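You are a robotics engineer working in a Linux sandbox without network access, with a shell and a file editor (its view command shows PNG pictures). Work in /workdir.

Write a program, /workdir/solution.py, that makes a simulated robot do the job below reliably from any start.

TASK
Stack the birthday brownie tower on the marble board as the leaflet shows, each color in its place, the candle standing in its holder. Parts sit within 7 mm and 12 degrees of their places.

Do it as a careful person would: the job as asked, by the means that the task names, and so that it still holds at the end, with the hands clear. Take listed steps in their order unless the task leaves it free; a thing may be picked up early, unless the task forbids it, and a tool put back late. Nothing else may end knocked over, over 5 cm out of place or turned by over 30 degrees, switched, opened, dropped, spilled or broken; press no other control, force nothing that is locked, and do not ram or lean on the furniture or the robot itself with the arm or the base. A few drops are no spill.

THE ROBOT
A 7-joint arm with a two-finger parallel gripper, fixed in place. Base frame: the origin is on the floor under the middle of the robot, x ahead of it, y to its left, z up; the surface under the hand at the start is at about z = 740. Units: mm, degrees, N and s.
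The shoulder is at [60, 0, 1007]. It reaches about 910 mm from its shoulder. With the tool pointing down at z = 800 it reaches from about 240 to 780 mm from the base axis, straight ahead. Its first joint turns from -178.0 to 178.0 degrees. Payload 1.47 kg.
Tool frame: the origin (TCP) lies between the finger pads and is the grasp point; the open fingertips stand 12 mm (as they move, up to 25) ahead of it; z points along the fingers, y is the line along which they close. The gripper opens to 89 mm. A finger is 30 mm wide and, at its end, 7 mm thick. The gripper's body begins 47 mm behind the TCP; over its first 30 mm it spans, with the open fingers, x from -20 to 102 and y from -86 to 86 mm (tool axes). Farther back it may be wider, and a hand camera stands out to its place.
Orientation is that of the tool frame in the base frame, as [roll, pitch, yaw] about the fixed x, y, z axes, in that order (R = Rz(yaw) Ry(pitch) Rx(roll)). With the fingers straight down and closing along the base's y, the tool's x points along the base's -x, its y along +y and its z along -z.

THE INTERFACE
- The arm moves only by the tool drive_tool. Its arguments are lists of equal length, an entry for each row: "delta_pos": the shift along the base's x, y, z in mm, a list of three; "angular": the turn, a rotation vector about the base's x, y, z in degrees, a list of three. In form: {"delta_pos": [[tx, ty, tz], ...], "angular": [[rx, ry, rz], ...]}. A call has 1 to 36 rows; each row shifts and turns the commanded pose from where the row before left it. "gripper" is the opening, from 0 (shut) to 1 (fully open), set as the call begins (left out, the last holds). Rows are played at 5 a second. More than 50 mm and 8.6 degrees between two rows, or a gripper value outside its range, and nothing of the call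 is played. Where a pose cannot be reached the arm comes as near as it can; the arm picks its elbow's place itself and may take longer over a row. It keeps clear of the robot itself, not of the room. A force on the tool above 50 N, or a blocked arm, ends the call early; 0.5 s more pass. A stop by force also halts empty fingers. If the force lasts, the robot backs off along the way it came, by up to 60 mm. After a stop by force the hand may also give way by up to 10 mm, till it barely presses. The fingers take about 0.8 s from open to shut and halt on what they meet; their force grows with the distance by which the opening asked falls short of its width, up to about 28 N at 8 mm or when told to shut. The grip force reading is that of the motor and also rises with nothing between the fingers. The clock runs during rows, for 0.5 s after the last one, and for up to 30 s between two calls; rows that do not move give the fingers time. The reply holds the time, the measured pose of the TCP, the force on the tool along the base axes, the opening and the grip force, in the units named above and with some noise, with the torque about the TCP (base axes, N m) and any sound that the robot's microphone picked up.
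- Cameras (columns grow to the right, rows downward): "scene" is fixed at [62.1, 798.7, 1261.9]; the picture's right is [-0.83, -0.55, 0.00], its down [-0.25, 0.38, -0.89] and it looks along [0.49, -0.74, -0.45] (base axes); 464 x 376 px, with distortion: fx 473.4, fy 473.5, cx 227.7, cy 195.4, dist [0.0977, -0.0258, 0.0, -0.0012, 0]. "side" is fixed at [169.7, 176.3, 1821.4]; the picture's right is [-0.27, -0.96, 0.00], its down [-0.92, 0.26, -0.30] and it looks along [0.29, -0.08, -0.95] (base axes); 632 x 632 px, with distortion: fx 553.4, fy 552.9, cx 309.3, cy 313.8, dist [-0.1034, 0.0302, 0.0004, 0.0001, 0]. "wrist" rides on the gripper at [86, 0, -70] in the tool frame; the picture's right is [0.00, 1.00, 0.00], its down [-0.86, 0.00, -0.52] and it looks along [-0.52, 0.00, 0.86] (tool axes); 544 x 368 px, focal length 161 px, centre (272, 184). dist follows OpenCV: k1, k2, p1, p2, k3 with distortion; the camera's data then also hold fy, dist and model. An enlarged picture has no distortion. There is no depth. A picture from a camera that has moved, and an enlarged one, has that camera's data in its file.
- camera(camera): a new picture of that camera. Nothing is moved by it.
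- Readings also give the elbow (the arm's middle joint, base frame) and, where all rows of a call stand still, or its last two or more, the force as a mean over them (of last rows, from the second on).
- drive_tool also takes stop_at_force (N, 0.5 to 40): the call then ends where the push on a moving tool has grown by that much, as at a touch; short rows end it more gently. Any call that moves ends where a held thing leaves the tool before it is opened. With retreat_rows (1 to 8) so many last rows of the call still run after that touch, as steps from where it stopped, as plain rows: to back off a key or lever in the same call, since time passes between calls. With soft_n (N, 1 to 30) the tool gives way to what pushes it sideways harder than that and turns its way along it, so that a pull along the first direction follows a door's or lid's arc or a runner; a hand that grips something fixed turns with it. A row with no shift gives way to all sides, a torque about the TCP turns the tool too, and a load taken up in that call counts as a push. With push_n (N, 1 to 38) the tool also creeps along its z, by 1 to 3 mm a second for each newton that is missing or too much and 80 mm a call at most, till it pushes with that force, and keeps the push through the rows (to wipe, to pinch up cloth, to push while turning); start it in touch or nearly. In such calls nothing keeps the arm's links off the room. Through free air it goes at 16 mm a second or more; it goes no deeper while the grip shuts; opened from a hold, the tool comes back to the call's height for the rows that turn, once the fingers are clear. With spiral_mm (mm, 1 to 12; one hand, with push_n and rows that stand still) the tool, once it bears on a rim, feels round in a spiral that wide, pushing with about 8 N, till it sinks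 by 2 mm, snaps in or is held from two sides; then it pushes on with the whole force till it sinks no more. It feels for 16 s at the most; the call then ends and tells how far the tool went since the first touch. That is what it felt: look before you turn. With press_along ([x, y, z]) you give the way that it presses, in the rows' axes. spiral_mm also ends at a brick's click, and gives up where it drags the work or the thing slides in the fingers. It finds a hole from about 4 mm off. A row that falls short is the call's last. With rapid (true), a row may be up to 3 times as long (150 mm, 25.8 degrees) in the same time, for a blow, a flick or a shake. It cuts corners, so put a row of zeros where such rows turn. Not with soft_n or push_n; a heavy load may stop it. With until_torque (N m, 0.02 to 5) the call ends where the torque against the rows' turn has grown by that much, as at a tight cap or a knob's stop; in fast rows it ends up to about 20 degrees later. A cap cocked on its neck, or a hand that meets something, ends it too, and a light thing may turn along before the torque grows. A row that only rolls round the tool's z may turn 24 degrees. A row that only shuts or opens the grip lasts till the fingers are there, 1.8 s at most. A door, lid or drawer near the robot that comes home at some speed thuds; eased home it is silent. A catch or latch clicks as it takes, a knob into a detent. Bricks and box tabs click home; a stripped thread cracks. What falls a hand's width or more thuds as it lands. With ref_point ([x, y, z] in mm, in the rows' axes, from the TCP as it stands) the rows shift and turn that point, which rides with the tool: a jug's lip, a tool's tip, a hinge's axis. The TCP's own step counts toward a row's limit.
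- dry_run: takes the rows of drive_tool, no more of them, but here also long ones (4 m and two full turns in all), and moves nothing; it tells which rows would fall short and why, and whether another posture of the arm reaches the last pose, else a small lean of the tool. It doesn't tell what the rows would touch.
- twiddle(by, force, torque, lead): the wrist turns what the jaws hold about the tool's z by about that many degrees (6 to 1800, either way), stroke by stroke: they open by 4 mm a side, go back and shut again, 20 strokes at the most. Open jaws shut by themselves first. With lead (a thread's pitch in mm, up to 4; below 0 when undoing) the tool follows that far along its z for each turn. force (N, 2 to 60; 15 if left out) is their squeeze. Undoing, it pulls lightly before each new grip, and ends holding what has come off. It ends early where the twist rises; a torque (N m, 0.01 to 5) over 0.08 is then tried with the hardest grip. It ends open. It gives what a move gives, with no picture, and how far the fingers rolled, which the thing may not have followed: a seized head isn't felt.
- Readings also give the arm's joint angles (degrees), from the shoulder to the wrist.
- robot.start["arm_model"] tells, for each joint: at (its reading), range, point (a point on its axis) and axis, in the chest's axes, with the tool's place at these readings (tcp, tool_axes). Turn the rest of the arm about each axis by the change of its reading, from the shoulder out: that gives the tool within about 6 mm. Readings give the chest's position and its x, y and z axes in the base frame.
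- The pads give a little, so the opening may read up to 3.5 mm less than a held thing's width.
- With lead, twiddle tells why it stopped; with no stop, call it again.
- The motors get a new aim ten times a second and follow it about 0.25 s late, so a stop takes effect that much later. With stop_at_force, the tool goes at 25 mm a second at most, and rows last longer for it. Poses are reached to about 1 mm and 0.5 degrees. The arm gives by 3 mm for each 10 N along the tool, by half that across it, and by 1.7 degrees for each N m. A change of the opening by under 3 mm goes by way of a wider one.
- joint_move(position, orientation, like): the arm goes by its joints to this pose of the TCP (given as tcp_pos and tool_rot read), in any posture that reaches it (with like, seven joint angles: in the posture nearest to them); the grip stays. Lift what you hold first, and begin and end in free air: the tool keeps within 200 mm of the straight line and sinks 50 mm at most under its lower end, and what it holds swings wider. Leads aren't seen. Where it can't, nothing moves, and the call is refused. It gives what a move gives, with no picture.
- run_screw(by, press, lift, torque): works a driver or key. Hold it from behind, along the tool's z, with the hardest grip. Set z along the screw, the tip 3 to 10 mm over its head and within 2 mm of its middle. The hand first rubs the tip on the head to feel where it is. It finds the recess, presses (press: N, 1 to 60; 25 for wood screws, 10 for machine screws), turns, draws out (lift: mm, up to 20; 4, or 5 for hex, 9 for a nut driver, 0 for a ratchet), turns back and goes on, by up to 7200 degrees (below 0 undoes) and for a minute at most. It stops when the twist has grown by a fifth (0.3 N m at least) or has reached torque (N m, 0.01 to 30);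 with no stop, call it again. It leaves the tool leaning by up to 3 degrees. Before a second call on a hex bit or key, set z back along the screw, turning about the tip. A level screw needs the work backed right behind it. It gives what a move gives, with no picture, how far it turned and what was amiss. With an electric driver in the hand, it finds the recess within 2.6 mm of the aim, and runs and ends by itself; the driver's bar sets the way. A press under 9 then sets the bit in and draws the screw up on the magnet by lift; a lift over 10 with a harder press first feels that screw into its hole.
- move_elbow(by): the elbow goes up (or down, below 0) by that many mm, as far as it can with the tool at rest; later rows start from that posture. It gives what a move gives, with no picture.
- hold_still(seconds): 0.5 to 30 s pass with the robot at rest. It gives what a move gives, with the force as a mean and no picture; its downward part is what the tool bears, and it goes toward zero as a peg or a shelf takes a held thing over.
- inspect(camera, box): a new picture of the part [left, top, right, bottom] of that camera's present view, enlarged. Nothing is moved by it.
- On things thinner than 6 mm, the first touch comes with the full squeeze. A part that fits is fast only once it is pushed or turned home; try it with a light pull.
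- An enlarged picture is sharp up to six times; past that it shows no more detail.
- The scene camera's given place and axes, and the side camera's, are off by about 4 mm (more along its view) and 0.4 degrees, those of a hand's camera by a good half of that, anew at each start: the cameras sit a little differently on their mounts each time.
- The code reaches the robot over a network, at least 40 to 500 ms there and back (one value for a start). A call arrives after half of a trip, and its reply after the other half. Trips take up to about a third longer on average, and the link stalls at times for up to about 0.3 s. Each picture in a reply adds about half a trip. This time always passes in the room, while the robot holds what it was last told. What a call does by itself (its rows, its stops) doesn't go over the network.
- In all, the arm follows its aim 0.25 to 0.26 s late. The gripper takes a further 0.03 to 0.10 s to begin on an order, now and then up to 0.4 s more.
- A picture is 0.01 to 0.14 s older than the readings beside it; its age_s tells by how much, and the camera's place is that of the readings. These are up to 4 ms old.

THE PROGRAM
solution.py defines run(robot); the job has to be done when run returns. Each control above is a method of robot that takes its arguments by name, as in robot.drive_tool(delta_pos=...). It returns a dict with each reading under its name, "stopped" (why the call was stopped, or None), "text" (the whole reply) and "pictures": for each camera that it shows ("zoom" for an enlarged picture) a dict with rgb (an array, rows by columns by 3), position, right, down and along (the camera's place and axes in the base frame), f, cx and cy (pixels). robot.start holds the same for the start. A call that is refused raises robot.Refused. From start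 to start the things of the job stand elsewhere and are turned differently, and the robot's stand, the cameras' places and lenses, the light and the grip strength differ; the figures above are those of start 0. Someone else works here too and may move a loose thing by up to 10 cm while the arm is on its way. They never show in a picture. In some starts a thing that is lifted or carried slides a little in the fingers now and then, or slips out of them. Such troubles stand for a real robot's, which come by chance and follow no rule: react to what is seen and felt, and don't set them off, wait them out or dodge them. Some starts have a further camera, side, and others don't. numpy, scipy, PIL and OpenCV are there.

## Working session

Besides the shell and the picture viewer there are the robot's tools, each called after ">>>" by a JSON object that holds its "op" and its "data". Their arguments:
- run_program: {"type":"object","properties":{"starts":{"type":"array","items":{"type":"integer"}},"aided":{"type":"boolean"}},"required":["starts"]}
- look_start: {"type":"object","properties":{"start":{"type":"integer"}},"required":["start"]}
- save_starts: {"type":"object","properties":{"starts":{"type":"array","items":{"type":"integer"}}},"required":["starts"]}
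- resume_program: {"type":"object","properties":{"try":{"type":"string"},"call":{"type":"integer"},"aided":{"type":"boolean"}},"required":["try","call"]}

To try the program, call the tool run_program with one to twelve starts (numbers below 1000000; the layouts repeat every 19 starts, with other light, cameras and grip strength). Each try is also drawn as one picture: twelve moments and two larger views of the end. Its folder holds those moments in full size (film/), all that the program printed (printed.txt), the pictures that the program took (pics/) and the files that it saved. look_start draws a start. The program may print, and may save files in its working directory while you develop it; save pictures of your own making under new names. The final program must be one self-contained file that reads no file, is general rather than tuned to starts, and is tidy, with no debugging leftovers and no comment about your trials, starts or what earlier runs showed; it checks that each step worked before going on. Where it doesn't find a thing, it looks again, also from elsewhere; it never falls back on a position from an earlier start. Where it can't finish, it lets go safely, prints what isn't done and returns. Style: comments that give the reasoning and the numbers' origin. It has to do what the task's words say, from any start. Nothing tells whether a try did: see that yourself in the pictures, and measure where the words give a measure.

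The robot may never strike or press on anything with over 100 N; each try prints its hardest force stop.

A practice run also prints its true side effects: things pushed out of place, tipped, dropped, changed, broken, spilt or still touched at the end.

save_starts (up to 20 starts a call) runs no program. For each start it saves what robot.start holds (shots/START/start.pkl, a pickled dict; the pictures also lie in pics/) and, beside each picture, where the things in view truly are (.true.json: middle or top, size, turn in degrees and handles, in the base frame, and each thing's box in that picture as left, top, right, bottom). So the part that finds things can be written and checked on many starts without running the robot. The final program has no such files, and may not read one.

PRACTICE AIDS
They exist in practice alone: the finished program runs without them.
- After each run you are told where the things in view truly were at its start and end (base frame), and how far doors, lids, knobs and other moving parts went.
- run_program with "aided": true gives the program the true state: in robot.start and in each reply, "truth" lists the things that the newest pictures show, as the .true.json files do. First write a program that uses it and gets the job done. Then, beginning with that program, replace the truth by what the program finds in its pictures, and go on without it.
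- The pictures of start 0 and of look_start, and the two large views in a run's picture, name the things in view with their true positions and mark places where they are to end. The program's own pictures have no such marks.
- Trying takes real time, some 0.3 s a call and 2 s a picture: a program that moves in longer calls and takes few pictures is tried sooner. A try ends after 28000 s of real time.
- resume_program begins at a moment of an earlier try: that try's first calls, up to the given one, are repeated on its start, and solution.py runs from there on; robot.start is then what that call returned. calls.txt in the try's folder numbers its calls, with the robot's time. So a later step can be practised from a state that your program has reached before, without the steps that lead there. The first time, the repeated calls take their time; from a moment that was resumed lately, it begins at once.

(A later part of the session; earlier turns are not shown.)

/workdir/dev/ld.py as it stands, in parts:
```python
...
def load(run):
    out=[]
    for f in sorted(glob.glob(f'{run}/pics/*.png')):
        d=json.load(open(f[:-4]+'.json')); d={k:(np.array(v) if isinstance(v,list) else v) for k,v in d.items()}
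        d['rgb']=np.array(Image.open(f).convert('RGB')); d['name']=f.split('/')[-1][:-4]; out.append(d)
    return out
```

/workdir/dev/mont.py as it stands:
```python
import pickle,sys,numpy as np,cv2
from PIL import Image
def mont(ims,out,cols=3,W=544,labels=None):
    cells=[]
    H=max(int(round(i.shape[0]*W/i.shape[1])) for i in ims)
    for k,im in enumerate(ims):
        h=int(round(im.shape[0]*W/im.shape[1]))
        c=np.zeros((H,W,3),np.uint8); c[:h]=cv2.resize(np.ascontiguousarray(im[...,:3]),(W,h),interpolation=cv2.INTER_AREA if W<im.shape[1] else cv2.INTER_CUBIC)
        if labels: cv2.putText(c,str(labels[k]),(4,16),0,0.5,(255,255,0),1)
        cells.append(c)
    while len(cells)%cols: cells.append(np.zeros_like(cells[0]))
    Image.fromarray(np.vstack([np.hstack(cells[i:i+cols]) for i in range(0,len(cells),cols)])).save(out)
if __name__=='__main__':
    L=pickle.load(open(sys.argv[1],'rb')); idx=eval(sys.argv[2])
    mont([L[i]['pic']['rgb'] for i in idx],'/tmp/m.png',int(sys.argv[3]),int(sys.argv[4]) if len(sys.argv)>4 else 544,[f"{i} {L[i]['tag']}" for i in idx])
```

>>> {"op": "run_program", "data": {"starts": [6,4,9], "aided": true}}

```text
start 6: the program ran to its end; ended at 368 s after 217 calls; force stops 0; side effects: none; picture: runs/007_start6/film.png
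truly, at the start (base frame, mm): marble board middle [582.0, 0.0, 749.0], turned -100.0 degrees; fudge brownie middle [553.0, 292.0, 758.0], turned -69.0 degrees; blondie middle [592.0, -335.0, 758.0], turned -76.0 degrees; blondie middle [497.0, 426.0, 758.0], turned -66.0 degrees; blondie middle [501.0, -283.0, 758.0], turned -78.0 degrees; blondie middle [652.0, 254.0, 758.0], turned -71.0 degrees; fudge brownie middle [557.0, -193.0, 758.0], turned -73.0 degrees; fudge brownie middle [595.0, 389.0, 758.0], turned -65.0 degrees; fudge brownie middle [518.0, -353.0, 758.0], turned -76.0 degrees; fudge brownie middle [525.0, 359.0, 758.0], turned -64.0 degrees; red velvet square middle [536.0, -424.0, 758.0], turned -76.0 degrees; fudge brownie middle [624.0, 321.0, 758.0], turned -62.0 degrees; fudge brownie middle [575.0, -264.0, 758.0], turned -79.0 degrees; red velvet square middle [483.0, -212.0, 758.0], turned -75.0 degrees; iced square middle [582.0, 225.0, 758.0], turned -67.0 degrees; candle holder middle [707.0, -209.0, 762.0], turned -80.0 degrees
truly, at the end (base frame, mm): marble board middle [582.0, 0.0, 749.0], turned -100.0 degrees; fudge brownie middle [630.0, -66.0, 772.0], turned -100.0 degrees; blondie middle [593.0, 56.0, 772.0], turned -100.0 degrees; blondie middle [573.0, -55.0, 772.0], turned -100.0 degrees; blondie middle [527.0, 10.0, 772.0], turned -100.0 degrees; blondie middle [640.0, -10.0, 772.0], turned -100.0 degrees; fudge brownie middle [584.0, 1.0, 772.0], turned -100.0 degrees; fudge brownie middle [551.0, -26.0, 800.0], turned -100.0 degrees; fudge brownie middle [518.0, -47.0, 772.0], turned -100.0 degrees; fudge brownie middle [560.0, 299.0, 758.0], turned -62.0 degrees; red velvet square middle [562.0, 31.0, 800.0],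 turned -100.0 degrees; fudge brownie middle [538.0, 66.0, 772.0], turned -100.0 degrees; fudge brownie middle [649.0, 46.0, 772.0], turned -100.0 degrees; red velvet square middle [608.0, -34.0, 800.0], turned -100.0 degrees; iced square middle [583.0, -2.0, 828.0], turned -104.0 degrees; candle holder middle [584.0, -2.0, 842.0], turned -83.0 degrees
1 27.3 rel ([-0.6, 0.5, 0.4], 0)
      err [2.0, -0.8, 0.0] 0 0
222.8 fudge brownie (0.5, 0.5, 1) w 36.1 0.1 -> 36.1 0.1 rel ([-25.9, -28.8, 64.7], 0)
   LOST {'name': 'fudge brownie', 'centre': [584.0, 1.0, 772.0], 'size': [42.0, 42.0, 28.0], 'yaw': -100.0, 'tilt': 0, 'foot_top_z': [758.0, 786.0]}
236.6 red velvet square (0.5, -0.5, 1) w 42.3 26.7 -> 42.3 27.2 rel ([-1.4, -0.1, 0.4], 0)
      err [2.9, -1.0, 0.0] 0 0
257.6 fudge brownie (-0.5, -0.5, 1) w 42.0 26.6 -> 42.0 27.2 rel ([-1.7, -0.1, 0.2], 0)
      err [2.0, -2.9, 0.0] 0 0
277.4 red velvet square (-0.5, 0.5, 1) w 42.0 26.8 -> 42.0 26.9 rel ([-1.8, 0.4, -0.4], 0)
      err [3.1, -2.0, 0.0] 0 0
299.4 iced square (0, 0, 2) w 42.0 27.1 -> 42.0 27.2 rel ([1.7, -0.0, -0.5], 0)
      err [3.0, -1.0, 0.0] 0 0
holder w 12.6 27.3
{'name': 'iced square', 'centre': [585.0, -1.0, 828.0], 'size': [42.0, 42.0, 28.0], 'yaw': -100.0, 'tilt': 0, 'foot_top_z': [814.0, 842.0]} {'name': 'candle holder', 'centre': [586.0, -5.0, 867.0], 'size': [22.0, 22.0, 30.0], 'yaw': -90.0, 'tilt': 0, 'foot_top_z': [852.0, 882.0]} [585.78579621  -2.30371029 866.79287212]
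   STOP 326.6 [589.3, -4.4, 890.4] stopped in row 5: the force on the tool changed by as much as was asked; the commanded pose now lies on the ro
holder at [588.88579621  -2.20371029 856.39287212] [585.  -1. 842.] [0.3, 0.6, 0.2]
{'name': 'candle holder', 'centre': [585.0, -1.0, 842.0], 'size': [22.0, 22.0, 30.0], 'yaw': -89.0, 'tilt': 0, 'foot_top_z': [827.0, 857.0]}
candle w 7.0 27.5
['marble board', 'fudge brownie', 'blondie', 'blondie', 'blondie', 'blondie', 'fudge brownie', 'fudge brownie', 'fudge brownie', 'fudge brownie', 'red velvet square', 'fudge brownie', 'fudge brownie', 'red velvet square', 'iced square', 'candle holder']
   STOP 346.2 [577.3, -1.0, 908.2] stopped in row 10: the force on the tool changed by as much as was asked; the commanded pose now lies on the r
foot at [585.52392363  -0.92998243 845.08533317] [585.  -1. 857.] [0.1, -0.2, 0.1]
t: 364.1
tcp_pos: [581.0, -1.1, 907.1]
tool_rot: [180.0, -25.6, -0.8]
contact_force: [-1.2, 1.2, 6.7]
mean force: [-0.42, -0.45, 7.87]
wrist_torque: [0.03, -0.07, 0.03]
gripper_width: 7.0
grasp_force: 27.6
joint angles: [-61.7, 2.6, 61.2, 136.5, -7.7, 16.7, 6.6]
elbow: [119.6, -11.9, 1297.5]
joints allow a turn about the tool's z of: [170.0, -220.0]
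the tool went since the first touch: [2.9, 0.4, -0.9]
chest position: [0.0, -0.2, 1007.0]
chest axes: [[1.0, 0.0, 0.0002], [0.0, 1.0, 0.0], [-0.0002, 0.0, 1.0]]

start 4: the program ran to its end; ended at 394 s after 221 calls; force stops 0; side effects: none; picture: runs/007_start4/film.png
truly, at the start (base frame, mm): marble board middle [607.0, 6.0, 749.0], turned -95.0 degrees; fudge brownie middle [524.0, 266.0, 758.0], turned -92.0 degrees; blondie middle [537.0, -351.0, 758.0], turned -84.0 degrees; blondie middle [525.0, 412.0, 758.0], turned -89.0 degrees; blondie middle [455.0, -286.0, 758.0], turned -87.0 degrees; blondie middle [600.0, 192.0, 758.0], turned -94.0 degrees; fudge brownie middle [523.0, -206.0, 758.0], turned -82.0 degrees; fudge brownie middle [601.0, 338.0, 758.0], turned -89.0 degrees; fudge brownie middle [462.0, -358.0, 758.0], turned -84.0 degrees; fudge brownie middle [525.0, 339.0, 758.0], turned -87.0 degrees; red velvet square middle [469.0, -431.0, 758.0], turned -84.0 degrees; fudge brownie middle [600.0, 265.0, 758.0], turned -86.0 degrees; fudge brownie middle [530.0, -278.0, 758.0], turned -87.0 degrees; red velvet square middle [448.0, -213.0, 758.0], turned -84.0 degrees; iced square middle [524.0, 193.0, 758.0], turned -90.0 degrees; candle holder middle [731.0, -206.0, 762.0], turned -95.0 degrees
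truly, at the end (base frame, mm): marble board middle [607.0, 6.0, 749.0], turned -95.0 degrees; fudge brownie middle [656.0, -57.0, 772.0], turned -95.0 degrees; blondie middle [611.0, 63.0, 772.0], turned -95.0 degrees; blondie middle [599.0, -53.0, 772.0], turned -95.0 degrees; blondie middle [550.0, 10.0, 772.0], turned -95.0 degrees; blondie middle [663.0, 1.0, 772.0], turned -95.0 degrees; fudge brownie middle [607.0, 6.0, 772.0], turned -95.0 degrees; fudge brownie middle [543.0, -48.0, 772.0], turned -95.0 degrees; fudge brownie middle [573.0, -21.0, 800.0], turned -95.0 degrees; fudge brownie middle [635.0, 31.0, 800.0], turned -95.0 degrees; red velvet square middle [577.0, 36.0, 800.0], turned -95.0 degrees; fudge brownie middle [666.0, 56.0, 772.0], turned -95.0 degrees; fudge brownie middle [553.0, 66.0, 772.0], turned -95.0 degrees; red velvet square middle [630.0, -26.0, 800.0], turned -95.0 degrees; iced square middle [602.0, 3.0, 828.0], turned -98.0 degrees; candle holder middle [603.0, 3.0, 842.0], turned -90.0 degrees
16.3 rel ([-0.7, 0.3, -0.5], 0)
      err [-2.2, -1.8, 0.0] 0 0
211.3 fudge brownie (-1, -1, 0) w 42.0 16.2 -> 42.0 16.2 rel ([2.1, 0.3, -0.1], 0)
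      err [-2.2, -2.2, 0.0] 0 0
231.6 fudge brownie (0.5, 0.5, 1) w 41.6 16.4 -> 41.6 16.5 rel ([2.3, -0.1, -0.6], 0)
      err [-2.9, -0.9, 0.0] 0 0
254.0 red velvet square (0.5, -0.5, 1) w 42.1 16.5 -> 42.1 16.4 rel ([-1.4, 0.4, -1.3], 0)
      err [-2.9, -1.1, 0.0] 0 0
275.0 fudge brownie (-0.5, -0.5, 1) w 42.0 16.3 -> 42.0 16.3 rel ([4.5, -0.2, -0.5], 0)
      err [-3.1, -1.1, 0.0] 0 0
296.4 red velvet square (-0.5, 0.5, 1) w 42.2 16.2 -> 42.2 16.6 rel ([-0.7, 0.2, -0.2], 0)
      err [-4.1, -0.9, 0.0] 0 0
319.2 iced square (0, 0, 2) w 41.9 16.6 -> 41.9 16.2 rel ([0.3, 0.5, 0.9], 0)
      err [-4.0, -1.0, 0.0] 0 0
holder w 12.7 28.0
{'name': 'iced square', 'centre': [603.0, 5.0, 828.0], 'size': [42.0, 42.0, 28.0], 'yaw': -95.0, 'tilt': 0, 'foot_top_z': [814.0, 842.0]} {'name': 'candle holder', 'centre': [605.0, 3.0, 865.0], 'size': [22.0, 22.0, 30.0], 'yaw': -90.0, 'tilt': 0, 'foot_top_z': [850.0, 881.0]} [604.20954075   4.52112455 865.32612598]
   STOP 350.2 [594.8, 2.0, 875.7] stopped in row 10: the force on the tool changed by as much as was asked; the commanded pose now lies on the r
holder at [600.90954075   3.62112455 842.32612598] [603.   5. 842.] [0.3, 1.3, 0.5]
{'name': 'candle holder', 'centre': [601.0, 2.0, 842.0], 'size': [22.0, 22.0, 30.0], 'yaw': -90.0, 'tilt': 0, 'foot_top_z': [827.0, 857.0]}
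candle w 7.1 27.9
['marble board', 'fudge brownie', 'blondie', 'blondie', 'blondie', 'blondie', 'fudge brownie', 'fudge brownie', 'fudge brownie', 'fudge brownie', 'red velvet square', 'fudge brownie', 'fudge brownie', 'red velvet square', 'iced square', 'candle holder']
   STOP 371.1 [593.2, 3.0, 907.8] stopped in row 10: the force on the tool changed by as much as was asked; the commanded pose now lies on the r
foot at [600.79898419   2.22041986 845.2972476 ] [601.   2. 857.] [-0.3, 0.6, 0.4]
t: 389.5
tcp_pos: [597.3, 3.2, 907.5]
tool_rot: [179.9, -25.5, -0.6]
contact_force: [-1.5, 2.3, 8.8]
mean force: [-0.38, -0.03, 7.83]
wrist_torque: [0.17, -0.04, 0.05]
gripper_width: 7.1
grasp_force: 27.5
joint angles: [-42.3, 5.5, 42.2, 132.9, -11.6, 17.9, 9.8]
elbow: [130.8, -18.8, 1294.7]
joints allow a turn about the tool's z of: [170.0, -220.0]
the tool went since the first touch: [3.3, 0.3, -0.4]
chest position: [-0.2, 0.2, 1007.0]
chest axes: [[1.0, 0.0, 0.0002], [0.0, 1.0, -0.0001], [-0.0002, 0.0001, 1.0]]

start 9: the program ran to its end; ended at 403 s after 221 calls; force stops 0; side effects: none; picture: runs/007_start9/film.png
truly, at the start (base frame, mm): marble board middle [598.0, 14.0, 749.0], turned -93.0 degrees; fudge brownie middle [595.0, 265.0, 758.0], turned -80.0 degrees; blondie middle [581.0, -366.0, 758.0], turned -95.0 degrees; blondie middle [567.0, 408.0, 758.0], turned -77.0 degrees; blondie middle [512.0, -286.0, 758.0], turned -98.0 degrees; blondie middle [684.0, 208.0, 758.0], turned -82.0 degrees; fudge brownie middle [595.0, -221.0, 758.0], turned -93.0 degrees; fudge brownie middle [656.0, 351.0, 758.0], turned -77.0 degrees; fudge brownie middle [505.0, -359.0, 758.0], turned -95.0 degrees; fudge brownie middle [581.0, 336.0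, 758.0], turned -76.0 degrees; red velvet square middle [498.0, -432.0, 758.0], turned -95.0 degrees; fudge brownie middle [670.0, 279.0, 758.0], turned -74.0 degrees; fudge brownie middle [588.0, -294.0, 758.0], turned -98.0 degrees; red velvet square middle [519.0, -214.0, 758.0], turned -95.0 degrees; iced square middle [609.0, 193.0, 758.0], turned -79.0 degrees; candle holder middle [700.0, -145.0, 762.0], turned -74.0 degrees
truly, at the end (base frame, mm): marble board middle [598.0, 14.0, 749.0], turned -93.0 degrees; fudge brownie middle [656.0, 68.0, 772.0], turned -93.0 degrees; blondie middle [601.0, 71.0, 772.0], turned -93.0 degrees; blondie middle [596.0, -43.0, 772.0], turned -93.0 degrees; blondie middle [542.0, 17.0, 772.0], turned -93.0 degrees; blondie middle [657.0, 10.0, 772.0], turned -93.0 degrees; fudge brownie middle [599.0, 14.0, 772.0], turned -93.0 degrees; fudge brownie middle [628.0, 42.0, 800.0], turned -93.0 degrees; fudge brownie middle [568.0, -11.0, 800.0], turned -93.0 degrees; fudge brownie middle [538.0, -38.0, 772.0], turned -93.0 degrees; red velvet square middle [570.0, 45.0, 800.0], turned -93.0 degrees; fudge brownie middle [652.0, -46.0, 772.0], turned -93.0 degrees; fudge brownie middle [542.0, 75.0, 772.0], turned -93.0 degrees; red velvet square middle [626.0, -15.0, 800.0], turned -93.0 degrees; iced square middle [595.0, 16.0, 828.0], turned -93.0 degrees; candle holder middle [596.0, 17.0, 842.0], turned -48.0 degrees
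 brownie (1, -1, 0) w 41.9 16.8 -> 41.9 15.9 rel ([-0.3, -0.3, -0.6], 0)
      err [0.1, -0.1, 0.0] 0 0
193.9 fudge brownie (-1, 1, 0) w 41.9 16.6 -> 41.9 16.4 rel ([-0.7, 0.4, -1.9], 0)
      err [-2.1, 1.1, 0.0] 0 0
217.7 fudge brownie (-1, -1, 0) w 41.7 16.3 -> 41.7 16.7 rel ([-2.5, -0.2, -1.1], 0)
      err [-0.1, 1.9, 0.0] 0 0
238.5 fudge brownie (0.5, 0.5, 1) w 41.9 17.1 -> 41.9 16.8 rel ([-0.7, -0.4, 0.3], 0)
      err [0.0, 0.0, 0.0] 0 0
261.3 red velvet square (0.5, -0.5, 1) w 42.0 16.1 -> 42.0 17.0 rel ([2.3, 0.6, 1.4], 0)
      err [0.0, 1.0, 0.0] 0 0
282.4 fudge brownie (-0.5, -0.5, 1) w 42.0 16.9 -> 42.0 16.5 rel ([-1.0, 0.4, 1.4], 0)
      err [-0.0, 1.0, 0.0] 0 0
304.7 red velvet square (-0.5, 0.5, 1) w 42.0 16.7 -> 42.0 16.2 rel ([0.5, -0.3, 2.1], 0)
      err [-1.0, 1.0, 0.0] 0 0
327.9 iced square (0, 0, 2) w 42.0 16.4 -> 42.0 16.2 rel ([-0.9, 0.3, 1.0], 0)
      err [-2.0, 0.0, 0.0] 0 0
holder w 13.3 28.2
{'name': 'iced square', 'centre': [596.0, 14.0, 828.0], 'size': [42.0, 42.0, 28.0], 'yaw': -93.0, 'tilt': 0, 'foot_top_z': [814.0, 842.0]} {'name': 'candle holder', 'centre': [597.0, 16.0, 865.0], 'size': [22.0, 22.0, 30.0], 'yaw': -55.0, 'tilt': 6, 'foot_top_z': [848.0, 881.0]} [594.44195111  14.35827855 864.00523724]
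holder at [595.56757941  15.85849782 842.31500796] [596.  14. 842.] [0.7, -0.4, 2.4]
{'name': 'candle holder', 'centre': [597.0, 18.0, 842.0], 'size': [22.0, 22.0, 30.0], 'yaw': -57.0, 'tilt': 0, 'foot_top_z': [827.0, 857.0]}
candle w 7.2 27.2
['marble board', 'fudge brownie', 'blondie', 'blondie', 'blondie', 'blondie', 'fudge brownie', 'fudge brownie', 'fudge brownie', 'fudge brownie', 'red velvet square', 'fudge brownie', 'fudge brownie', 'red velvet square', 'iced square', 'candle holder']
   STOP 379.2 [586.2, 21.0, 921.2] stopped in row 5: the force on the tool changed by as much as was asked; the commanded pose now lies on the ro
foot at [595.22795836  19.98640969 858.16810876] [597.  18. 857.] [-0.1, 0.1, 0.4]
t: 397.7
tcp_pos: [588.9, 21.8, 920.0]
tool_rot: [-179.8, -25.4, -0.7]
contact_force: [-2.4, -0.9, 8.3]
mean force: [-0.37, -0.37, 7.94]
wrist_torque: [-0.04, 0.07, -0.01]
gripper_width: 7.2
grasp_force: 26.8
joint angles: [-27.2, 1.4, 29.5, 133.9, -5.3, 19.5, 7.5]
elbow: [117.4, -1.9, 1295.4]
joints allow a turn about the tool's z of: [170.0, -180.0]
the tool went since the first touch: [2.4, 0.8, -0.6]
chest position: [-0.2, 0.1, 1006.9]
chest axes: [[1.0, 0.0, 0.0002], [0.0, 1.0, 0.0], [-0.0002, 0.0, 1.0]]
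```

```bash
cd /workdir; for s in 6 4 9; do echo == $s; grep -E "rel|err|MOVED|LOST|TEXT" runs/007_start$s/printed.txt | head -22 | cut -c1-130 | sed 's/fudge brownie/F/;s/blondie/B/' | paste - - | cut -c1-170; done; python3 - <<'E'
import pickle
for s in (6,4,9):
    L=pickle.load(open(f'/workdir/runs/007_start{s}/log.pkl','rb')); print(len(L),[(i,l['tag']) for i,l in enumerate(L) if i>48 or l['tag']=='lost'])
E
```

```text
== 6
40.3 F (0, 0, 0) w 42.0 26.9 -> 42.0 26.8 rel ([0.2, 0.2, 0.3], 0)	      err [2.0, 1.0, 0.0] 0 0
59.1 B (1, 0, 0) w 41.9 27.1 -> 41.9 27.3 rel ([-2.2, -0.0, 1.0], 0)	      err [1.9, -0.1, 0.0] 0 0
77.5 B (-1, 0, 0) w 41.8 27.2 -> 41.8 26.5 rel ([-0.6, -0.1, 1.1], 0)	      err [1.1, 0.1, 0.0] 0 0
96.4 B (0, 1, 0) w 41.9 26.7 -> 41.9 27.4 rel ([0.5, 0.2, 0.1], 0)	      err [1.1, -0.1, 0.0] 0 0
119.8 B (0, -1, 0) w 41.8 27.3 -> 41.8 26.6 rel ([-0.0, 0.2, 0.1], 0)	      err [0.9, 1.1, 0.0] 0 0
140.3 F (1, 1, 0) w 42.2 26.8 -> 42.2 27.3 rel ([-0.9, 0.3, -1.1], 0)	      err [1.0, -0.2, 0.0] 0 0
162.4 F (1, -1, 0) w 41.7 27.2 -> 41.7 26.7 rel ([0.7, 0.0, 2.5], 0)	      err [1.8, 0.0, 0.0] 0 0
180.5 F (-1, 1, 0) w 41.9 26.9 -> 41.9 27.4 rel ([1.3, -0.1, 0.1], 0)	      err [2.2, -0.0, 0.0] 0 0
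201.0 F (-1, -1, 0) w 42.1 27.0 -> 42.1 27.3 rel ([-0.6, 0.5, 0.4], 0)	      err [2.0, -0.8, 0.0] 0 0
222.8 F (0.5, 0.5, 1) w 36.1 0.1 -> 36.1 0.1 rel ([-25.9, -28.8, 64.7], 0)	   LOST {'name': 'F', 'centre': [584.0, 1.0, 772.0], 'size': [42.0, 42.0, 28.0], 'yaw': -100.0,
236.6 red velvet square (0.5, -0.5, 1) w 42.3 26.7 -> 42.3 27.2 rel ([-1.4, -0.1, 0.4], 0)	      err [2.9, -1.0, 0.0] 0 0
== 4
44.0 F (0, 0, 0) w 41.8 16.6 -> 41.8 16.6 rel ([-0.3, 0.4, 0.9], 0)	      err [0.0, 0.0, 0.0] 0 0
63.6 B (1, 0, 0) w 42.1 16.2 -> 42.1 16.0 rel ([1.1, 0.0, 0.5], 0)	      err [-0.8, -0.0, 0.0] 0 0
82.9 B (-1, 0, 0) w 41.9 15.7 -> 41.9 16.5 rel ([-0.1, 0.0, -0.3], 0)	      err [-0.2, -1.0, 0.0] 0 0
103.6 B (0, 1, 0) w 41.8 16.2 -> 41.8 17.1 rel ([0.2, 0.5, 0.4], 0)	      err [-1.0, 0.2, 0.0] 0 0
127.4 B (0, -1, 0) w 42.1 16.2 -> 42.1 15.9 rel ([1.5, -0.1, -0.2], 0)	      err [-3.0, -2.2, 0.0] 0 0
146.3 F (1, 1, 0) w 41.7 16.2 -> 41.7 17.0 rel ([2.3, 0.4, -0.5], 0)	      err [-2.8, -1.8, 0.0] 0 0
165.8 F (1, -1, 0) w 42.2 16.2 -> 42.2 16.1 rel ([0.5, 0.2, 0.2], 0)	      err [-2.8, -1.2, 0.0] 0 0
188.3 F (-1, 1, 0) w 42.0 16.3 -> 42.0 16.3 rel ([-0.7, 0.3, -0.5], 0)	      err [-2.2, -1.8, 0.0] 0 0
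211.3 F (-1, -1, 0) w 42.0 16.2 -> 42.0 16.2 rel ([2.1, 0.3, -0.1], 0)	      err [-2.2, -2.2, 0.0] 0 0
231.6 F (0.5, 0.5, 1) w 41.6 16.4 -> 41.6 16.5 rel ([2.3, -0.1, -0.6], 0)	      err [-2.9, -0.9, 0.0] 0 0
254.0 red velvet square (0.5, -0.5, 1) w 42.1 16.5 -> 42.1 16.4 rel ([-1.4, 0.4, -1.3], 0)	      err [-2.9, -1.1, 0.0] 0 0
== 9
45.1 F (0, 0, 0) w 42.1 16.6 -> 42.1 16.2 rel ([0.5, -0.1, -0.4], 0)	      err [0.0, 0.0, 0.0] 0 0
65.3 B (1, 0, 0) w 41.9 16.7 -> 41.9 16.0 rel ([-1.7, -0.6, -0.3], 0)	      err [2.1, -1.0, 0.0] 0 0
85.1 B (-1, 0, 0) w 41.9 15.9 -> 41.9 16.3 rel ([-1.5, 0.6, 0.4], 0)	      err [1.9, 0.0, 0.0] 0 0
106.7 B (0, 1, 0) w 42.0 16.6 -> 42.0 15.9 rel ([1.0, -0.2, -2.4], 0)	      err [0.0, -0.9, 0.0] 0 0
130.9 B (0, -1, 0) w 42.2 16.1 -> 42.2 16.2 rel ([0.9, 0.1, -1.0], 0)	      err [-1.0, -0.1, 0.0] 0 0
150.8 F (1, 1, 0) w 42.3 16.2 -> 42.3 16.3 rel ([0.3, 0.4, 1.4], 0)	      err [-1.9, 0.1, 0.0] 0 0
170.6 F (1, -1, 0) w 41.9 16.8 -> 41.9 15.9 rel ([-0.3, -0.3, -0.6], 0)	      err [0.1, -0.1, 0.0] 0 0
193.9 F (-1, 1, 0) w 41.9 16.6 -> 41.9 16.4 rel ([-0.7, 0.4, -1.9], 0)	      err [-2.1, 1.1, 0.0] 0 0
217.7 F (-1, -1, 0) w 41.7 16.3 -> 41.7 16.7 rel ([-2.5, -0.2, -1.1], 0)	      err [-0.1, 1.9, 0.0] 0 0
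238.5 F (0.5, 0.5, 1) w 41.9 17.1 -> 41.9 16.8 rel ([-0.7, -0.4, 0.3], 0)	      err [0.0, 0.0, 0.0] 0 0
261.3 red velvet square (0.5, -0.5, 1) w 42.0 16.1 -> 42.0 17.0 rel ([2.3, 0.6, 1.4], 0)	      err [0.0, 1.0, 0.0] 0 0
68 [(37, 'lost'), (38, 'lost'), (49, 'held'), (50, 'placed'), (51, 'stand'), (52, 'H'), (53, 'Hheld'), (54, 'Hheld'), (55, 'Hheld'), (56, 'Hover'), (57, 'Hover'), (58, 'Hin'), (59, 'C'), (60, 'Cheld'), (61, 'Cover'), (62, 'Cover'), (63, 'Cover'), (64, 'Ctouch'), (65, 'Ctouch'), (66, 'Cspiral'), (67, 'end')]
67 [(49, 'placed'), (50, 'stand'), (51, 'H'), (52, 'Hheld'), (53, 'Hheld'), (54, 'Hheld'), (55, 'Hover'), (56, 'Hover'), (57, 'Hin'), (58, 'C'), (59, 'Cheld'), (60, 'Cover'), (61, 'Cover'), (62, 'Cover'), (63, 'Ctouch'), (64, 'Ctouch'), (65, 'Cspiral'), (66, 'end')]
67 [(49, 'placed'), (50, 'stand'), (51, 'H'), (52, 'Hheld'), (53, 'Hheld'), (54, 'Hheld'), (55, 'Hover'), (56, 'Hover'), (57, 'Hin'), (58, 'C'), (59, 'Cheld'), (60, 'Cover'), (61, 'Cover'), (62, 'Cover'), (63, 'Ctouch'), (64, 'Ctouch'), (65, 'Cspiral'), (66, 'end')]
```

View /workdir/runs/007_start4/film.png

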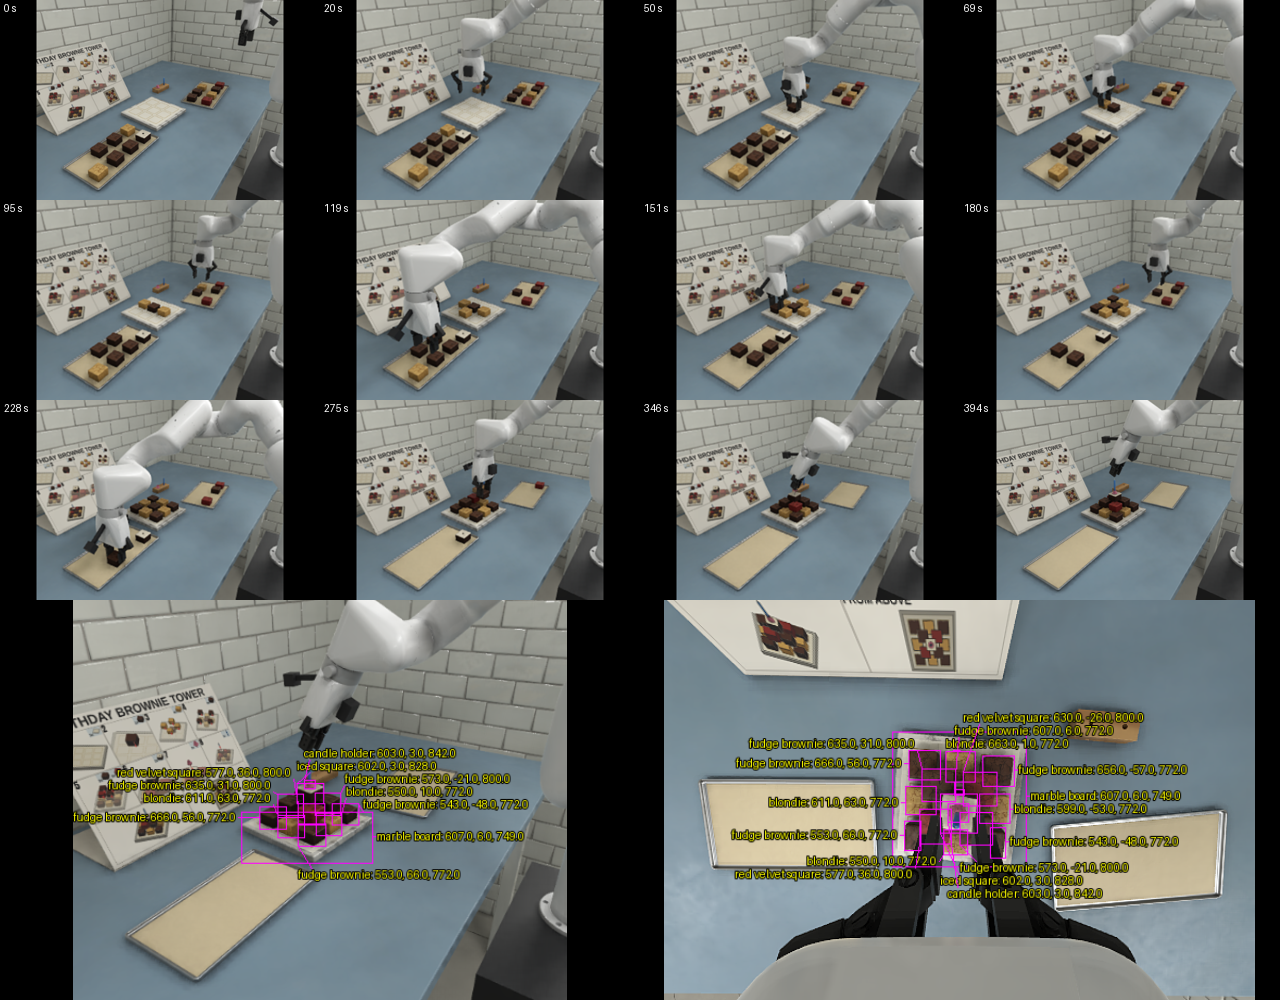

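```bash
cd /workdir; python3 - <<'E'
import pickle,sys,numpy as np
sys.path.insert(0,'dev')
from mont import mont
A=pickle.load(open('runs/007_start6/log.pkl','rb'));B=pickle.load(open('runs/007_start9/log.pkl','rb'))
for i in (32,35,36,39):
    l=A[i]; print(i,l['tag'],l['st']['t'],l['st']['tcp_pos'],l['st']['tool_rot'],[(t['centre'],t['yaw'],t['tilt']) for t in l['truth'] if t['name'].startswith('fud') and t['centre'][1]>200])
S=[A[35],A[53],A[54],A[56],A[57],A[58],A[60],A[61],A[62],A[63],A[66],A[67]]
mont([l['pic']['rgb'] for l in S],'/tmp/m.png',3,544,[l['tag'] for l in S])
E
grep -n -B2 -A12 "^4[0-9][0-9]\.\|20[5-9]\.[0-9] s" runs/007_start6/calls.txt | head -30
```

```text
32 hover 193.8 [510.0, -314.1, 844.7] [179.9, 0.1, -75.9] [([595.0, 389.0, 758.0], -65.0, 0), ([525.0, 359.0, 758.0], -64.0, 0)]
35 hover 215.5 [544.4, 321.3, 859.8] [-179.9, 0.0, 115.8] [([595.0, 389.0, 758.0], -65.0, 0), ([525.0, 359.0, 758.0], -64.0, 0)]
36 held 222.8 [616.7, 21.2, 860.8] [179.9, -0.2, 79.9] [([595.0, 389.0, 758.0], -65.0, 0), ([560.0, 299.0, 758.0], -62.0, 0)]
39 hover 229.4 [474.3, -174.0, 860.2] [-179.7, -0.1, -74.8] [([595.0, 389.0, 758.0], -65.0, 0), ([560.0, 299.0, 758.0], -62.0, 0)]
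120-120 202.8 s drive_tool
121-121 204.4 s drive_tool
122:122 205.6 s hold_still
123:123 206.7 s drive_tool
124:124 208.4 s drive_tool
125:125 208.7 s inspect
126-126 215.5 s drive_tool
127-127 215.7 s inspect
128-128 218.1 s drive_tool
129-129 219.4 s drive_tool
130-130 222.8 s drive_tool
131-131 223.0 s inspect
132-132 223.3 s camera
133-133 223.6 s camera
134-134 229.4 s drive_tool
135-135 229.6 s inspect
136-136 232.1 s drive_tool
137-137 233.9 s drive_tool
```

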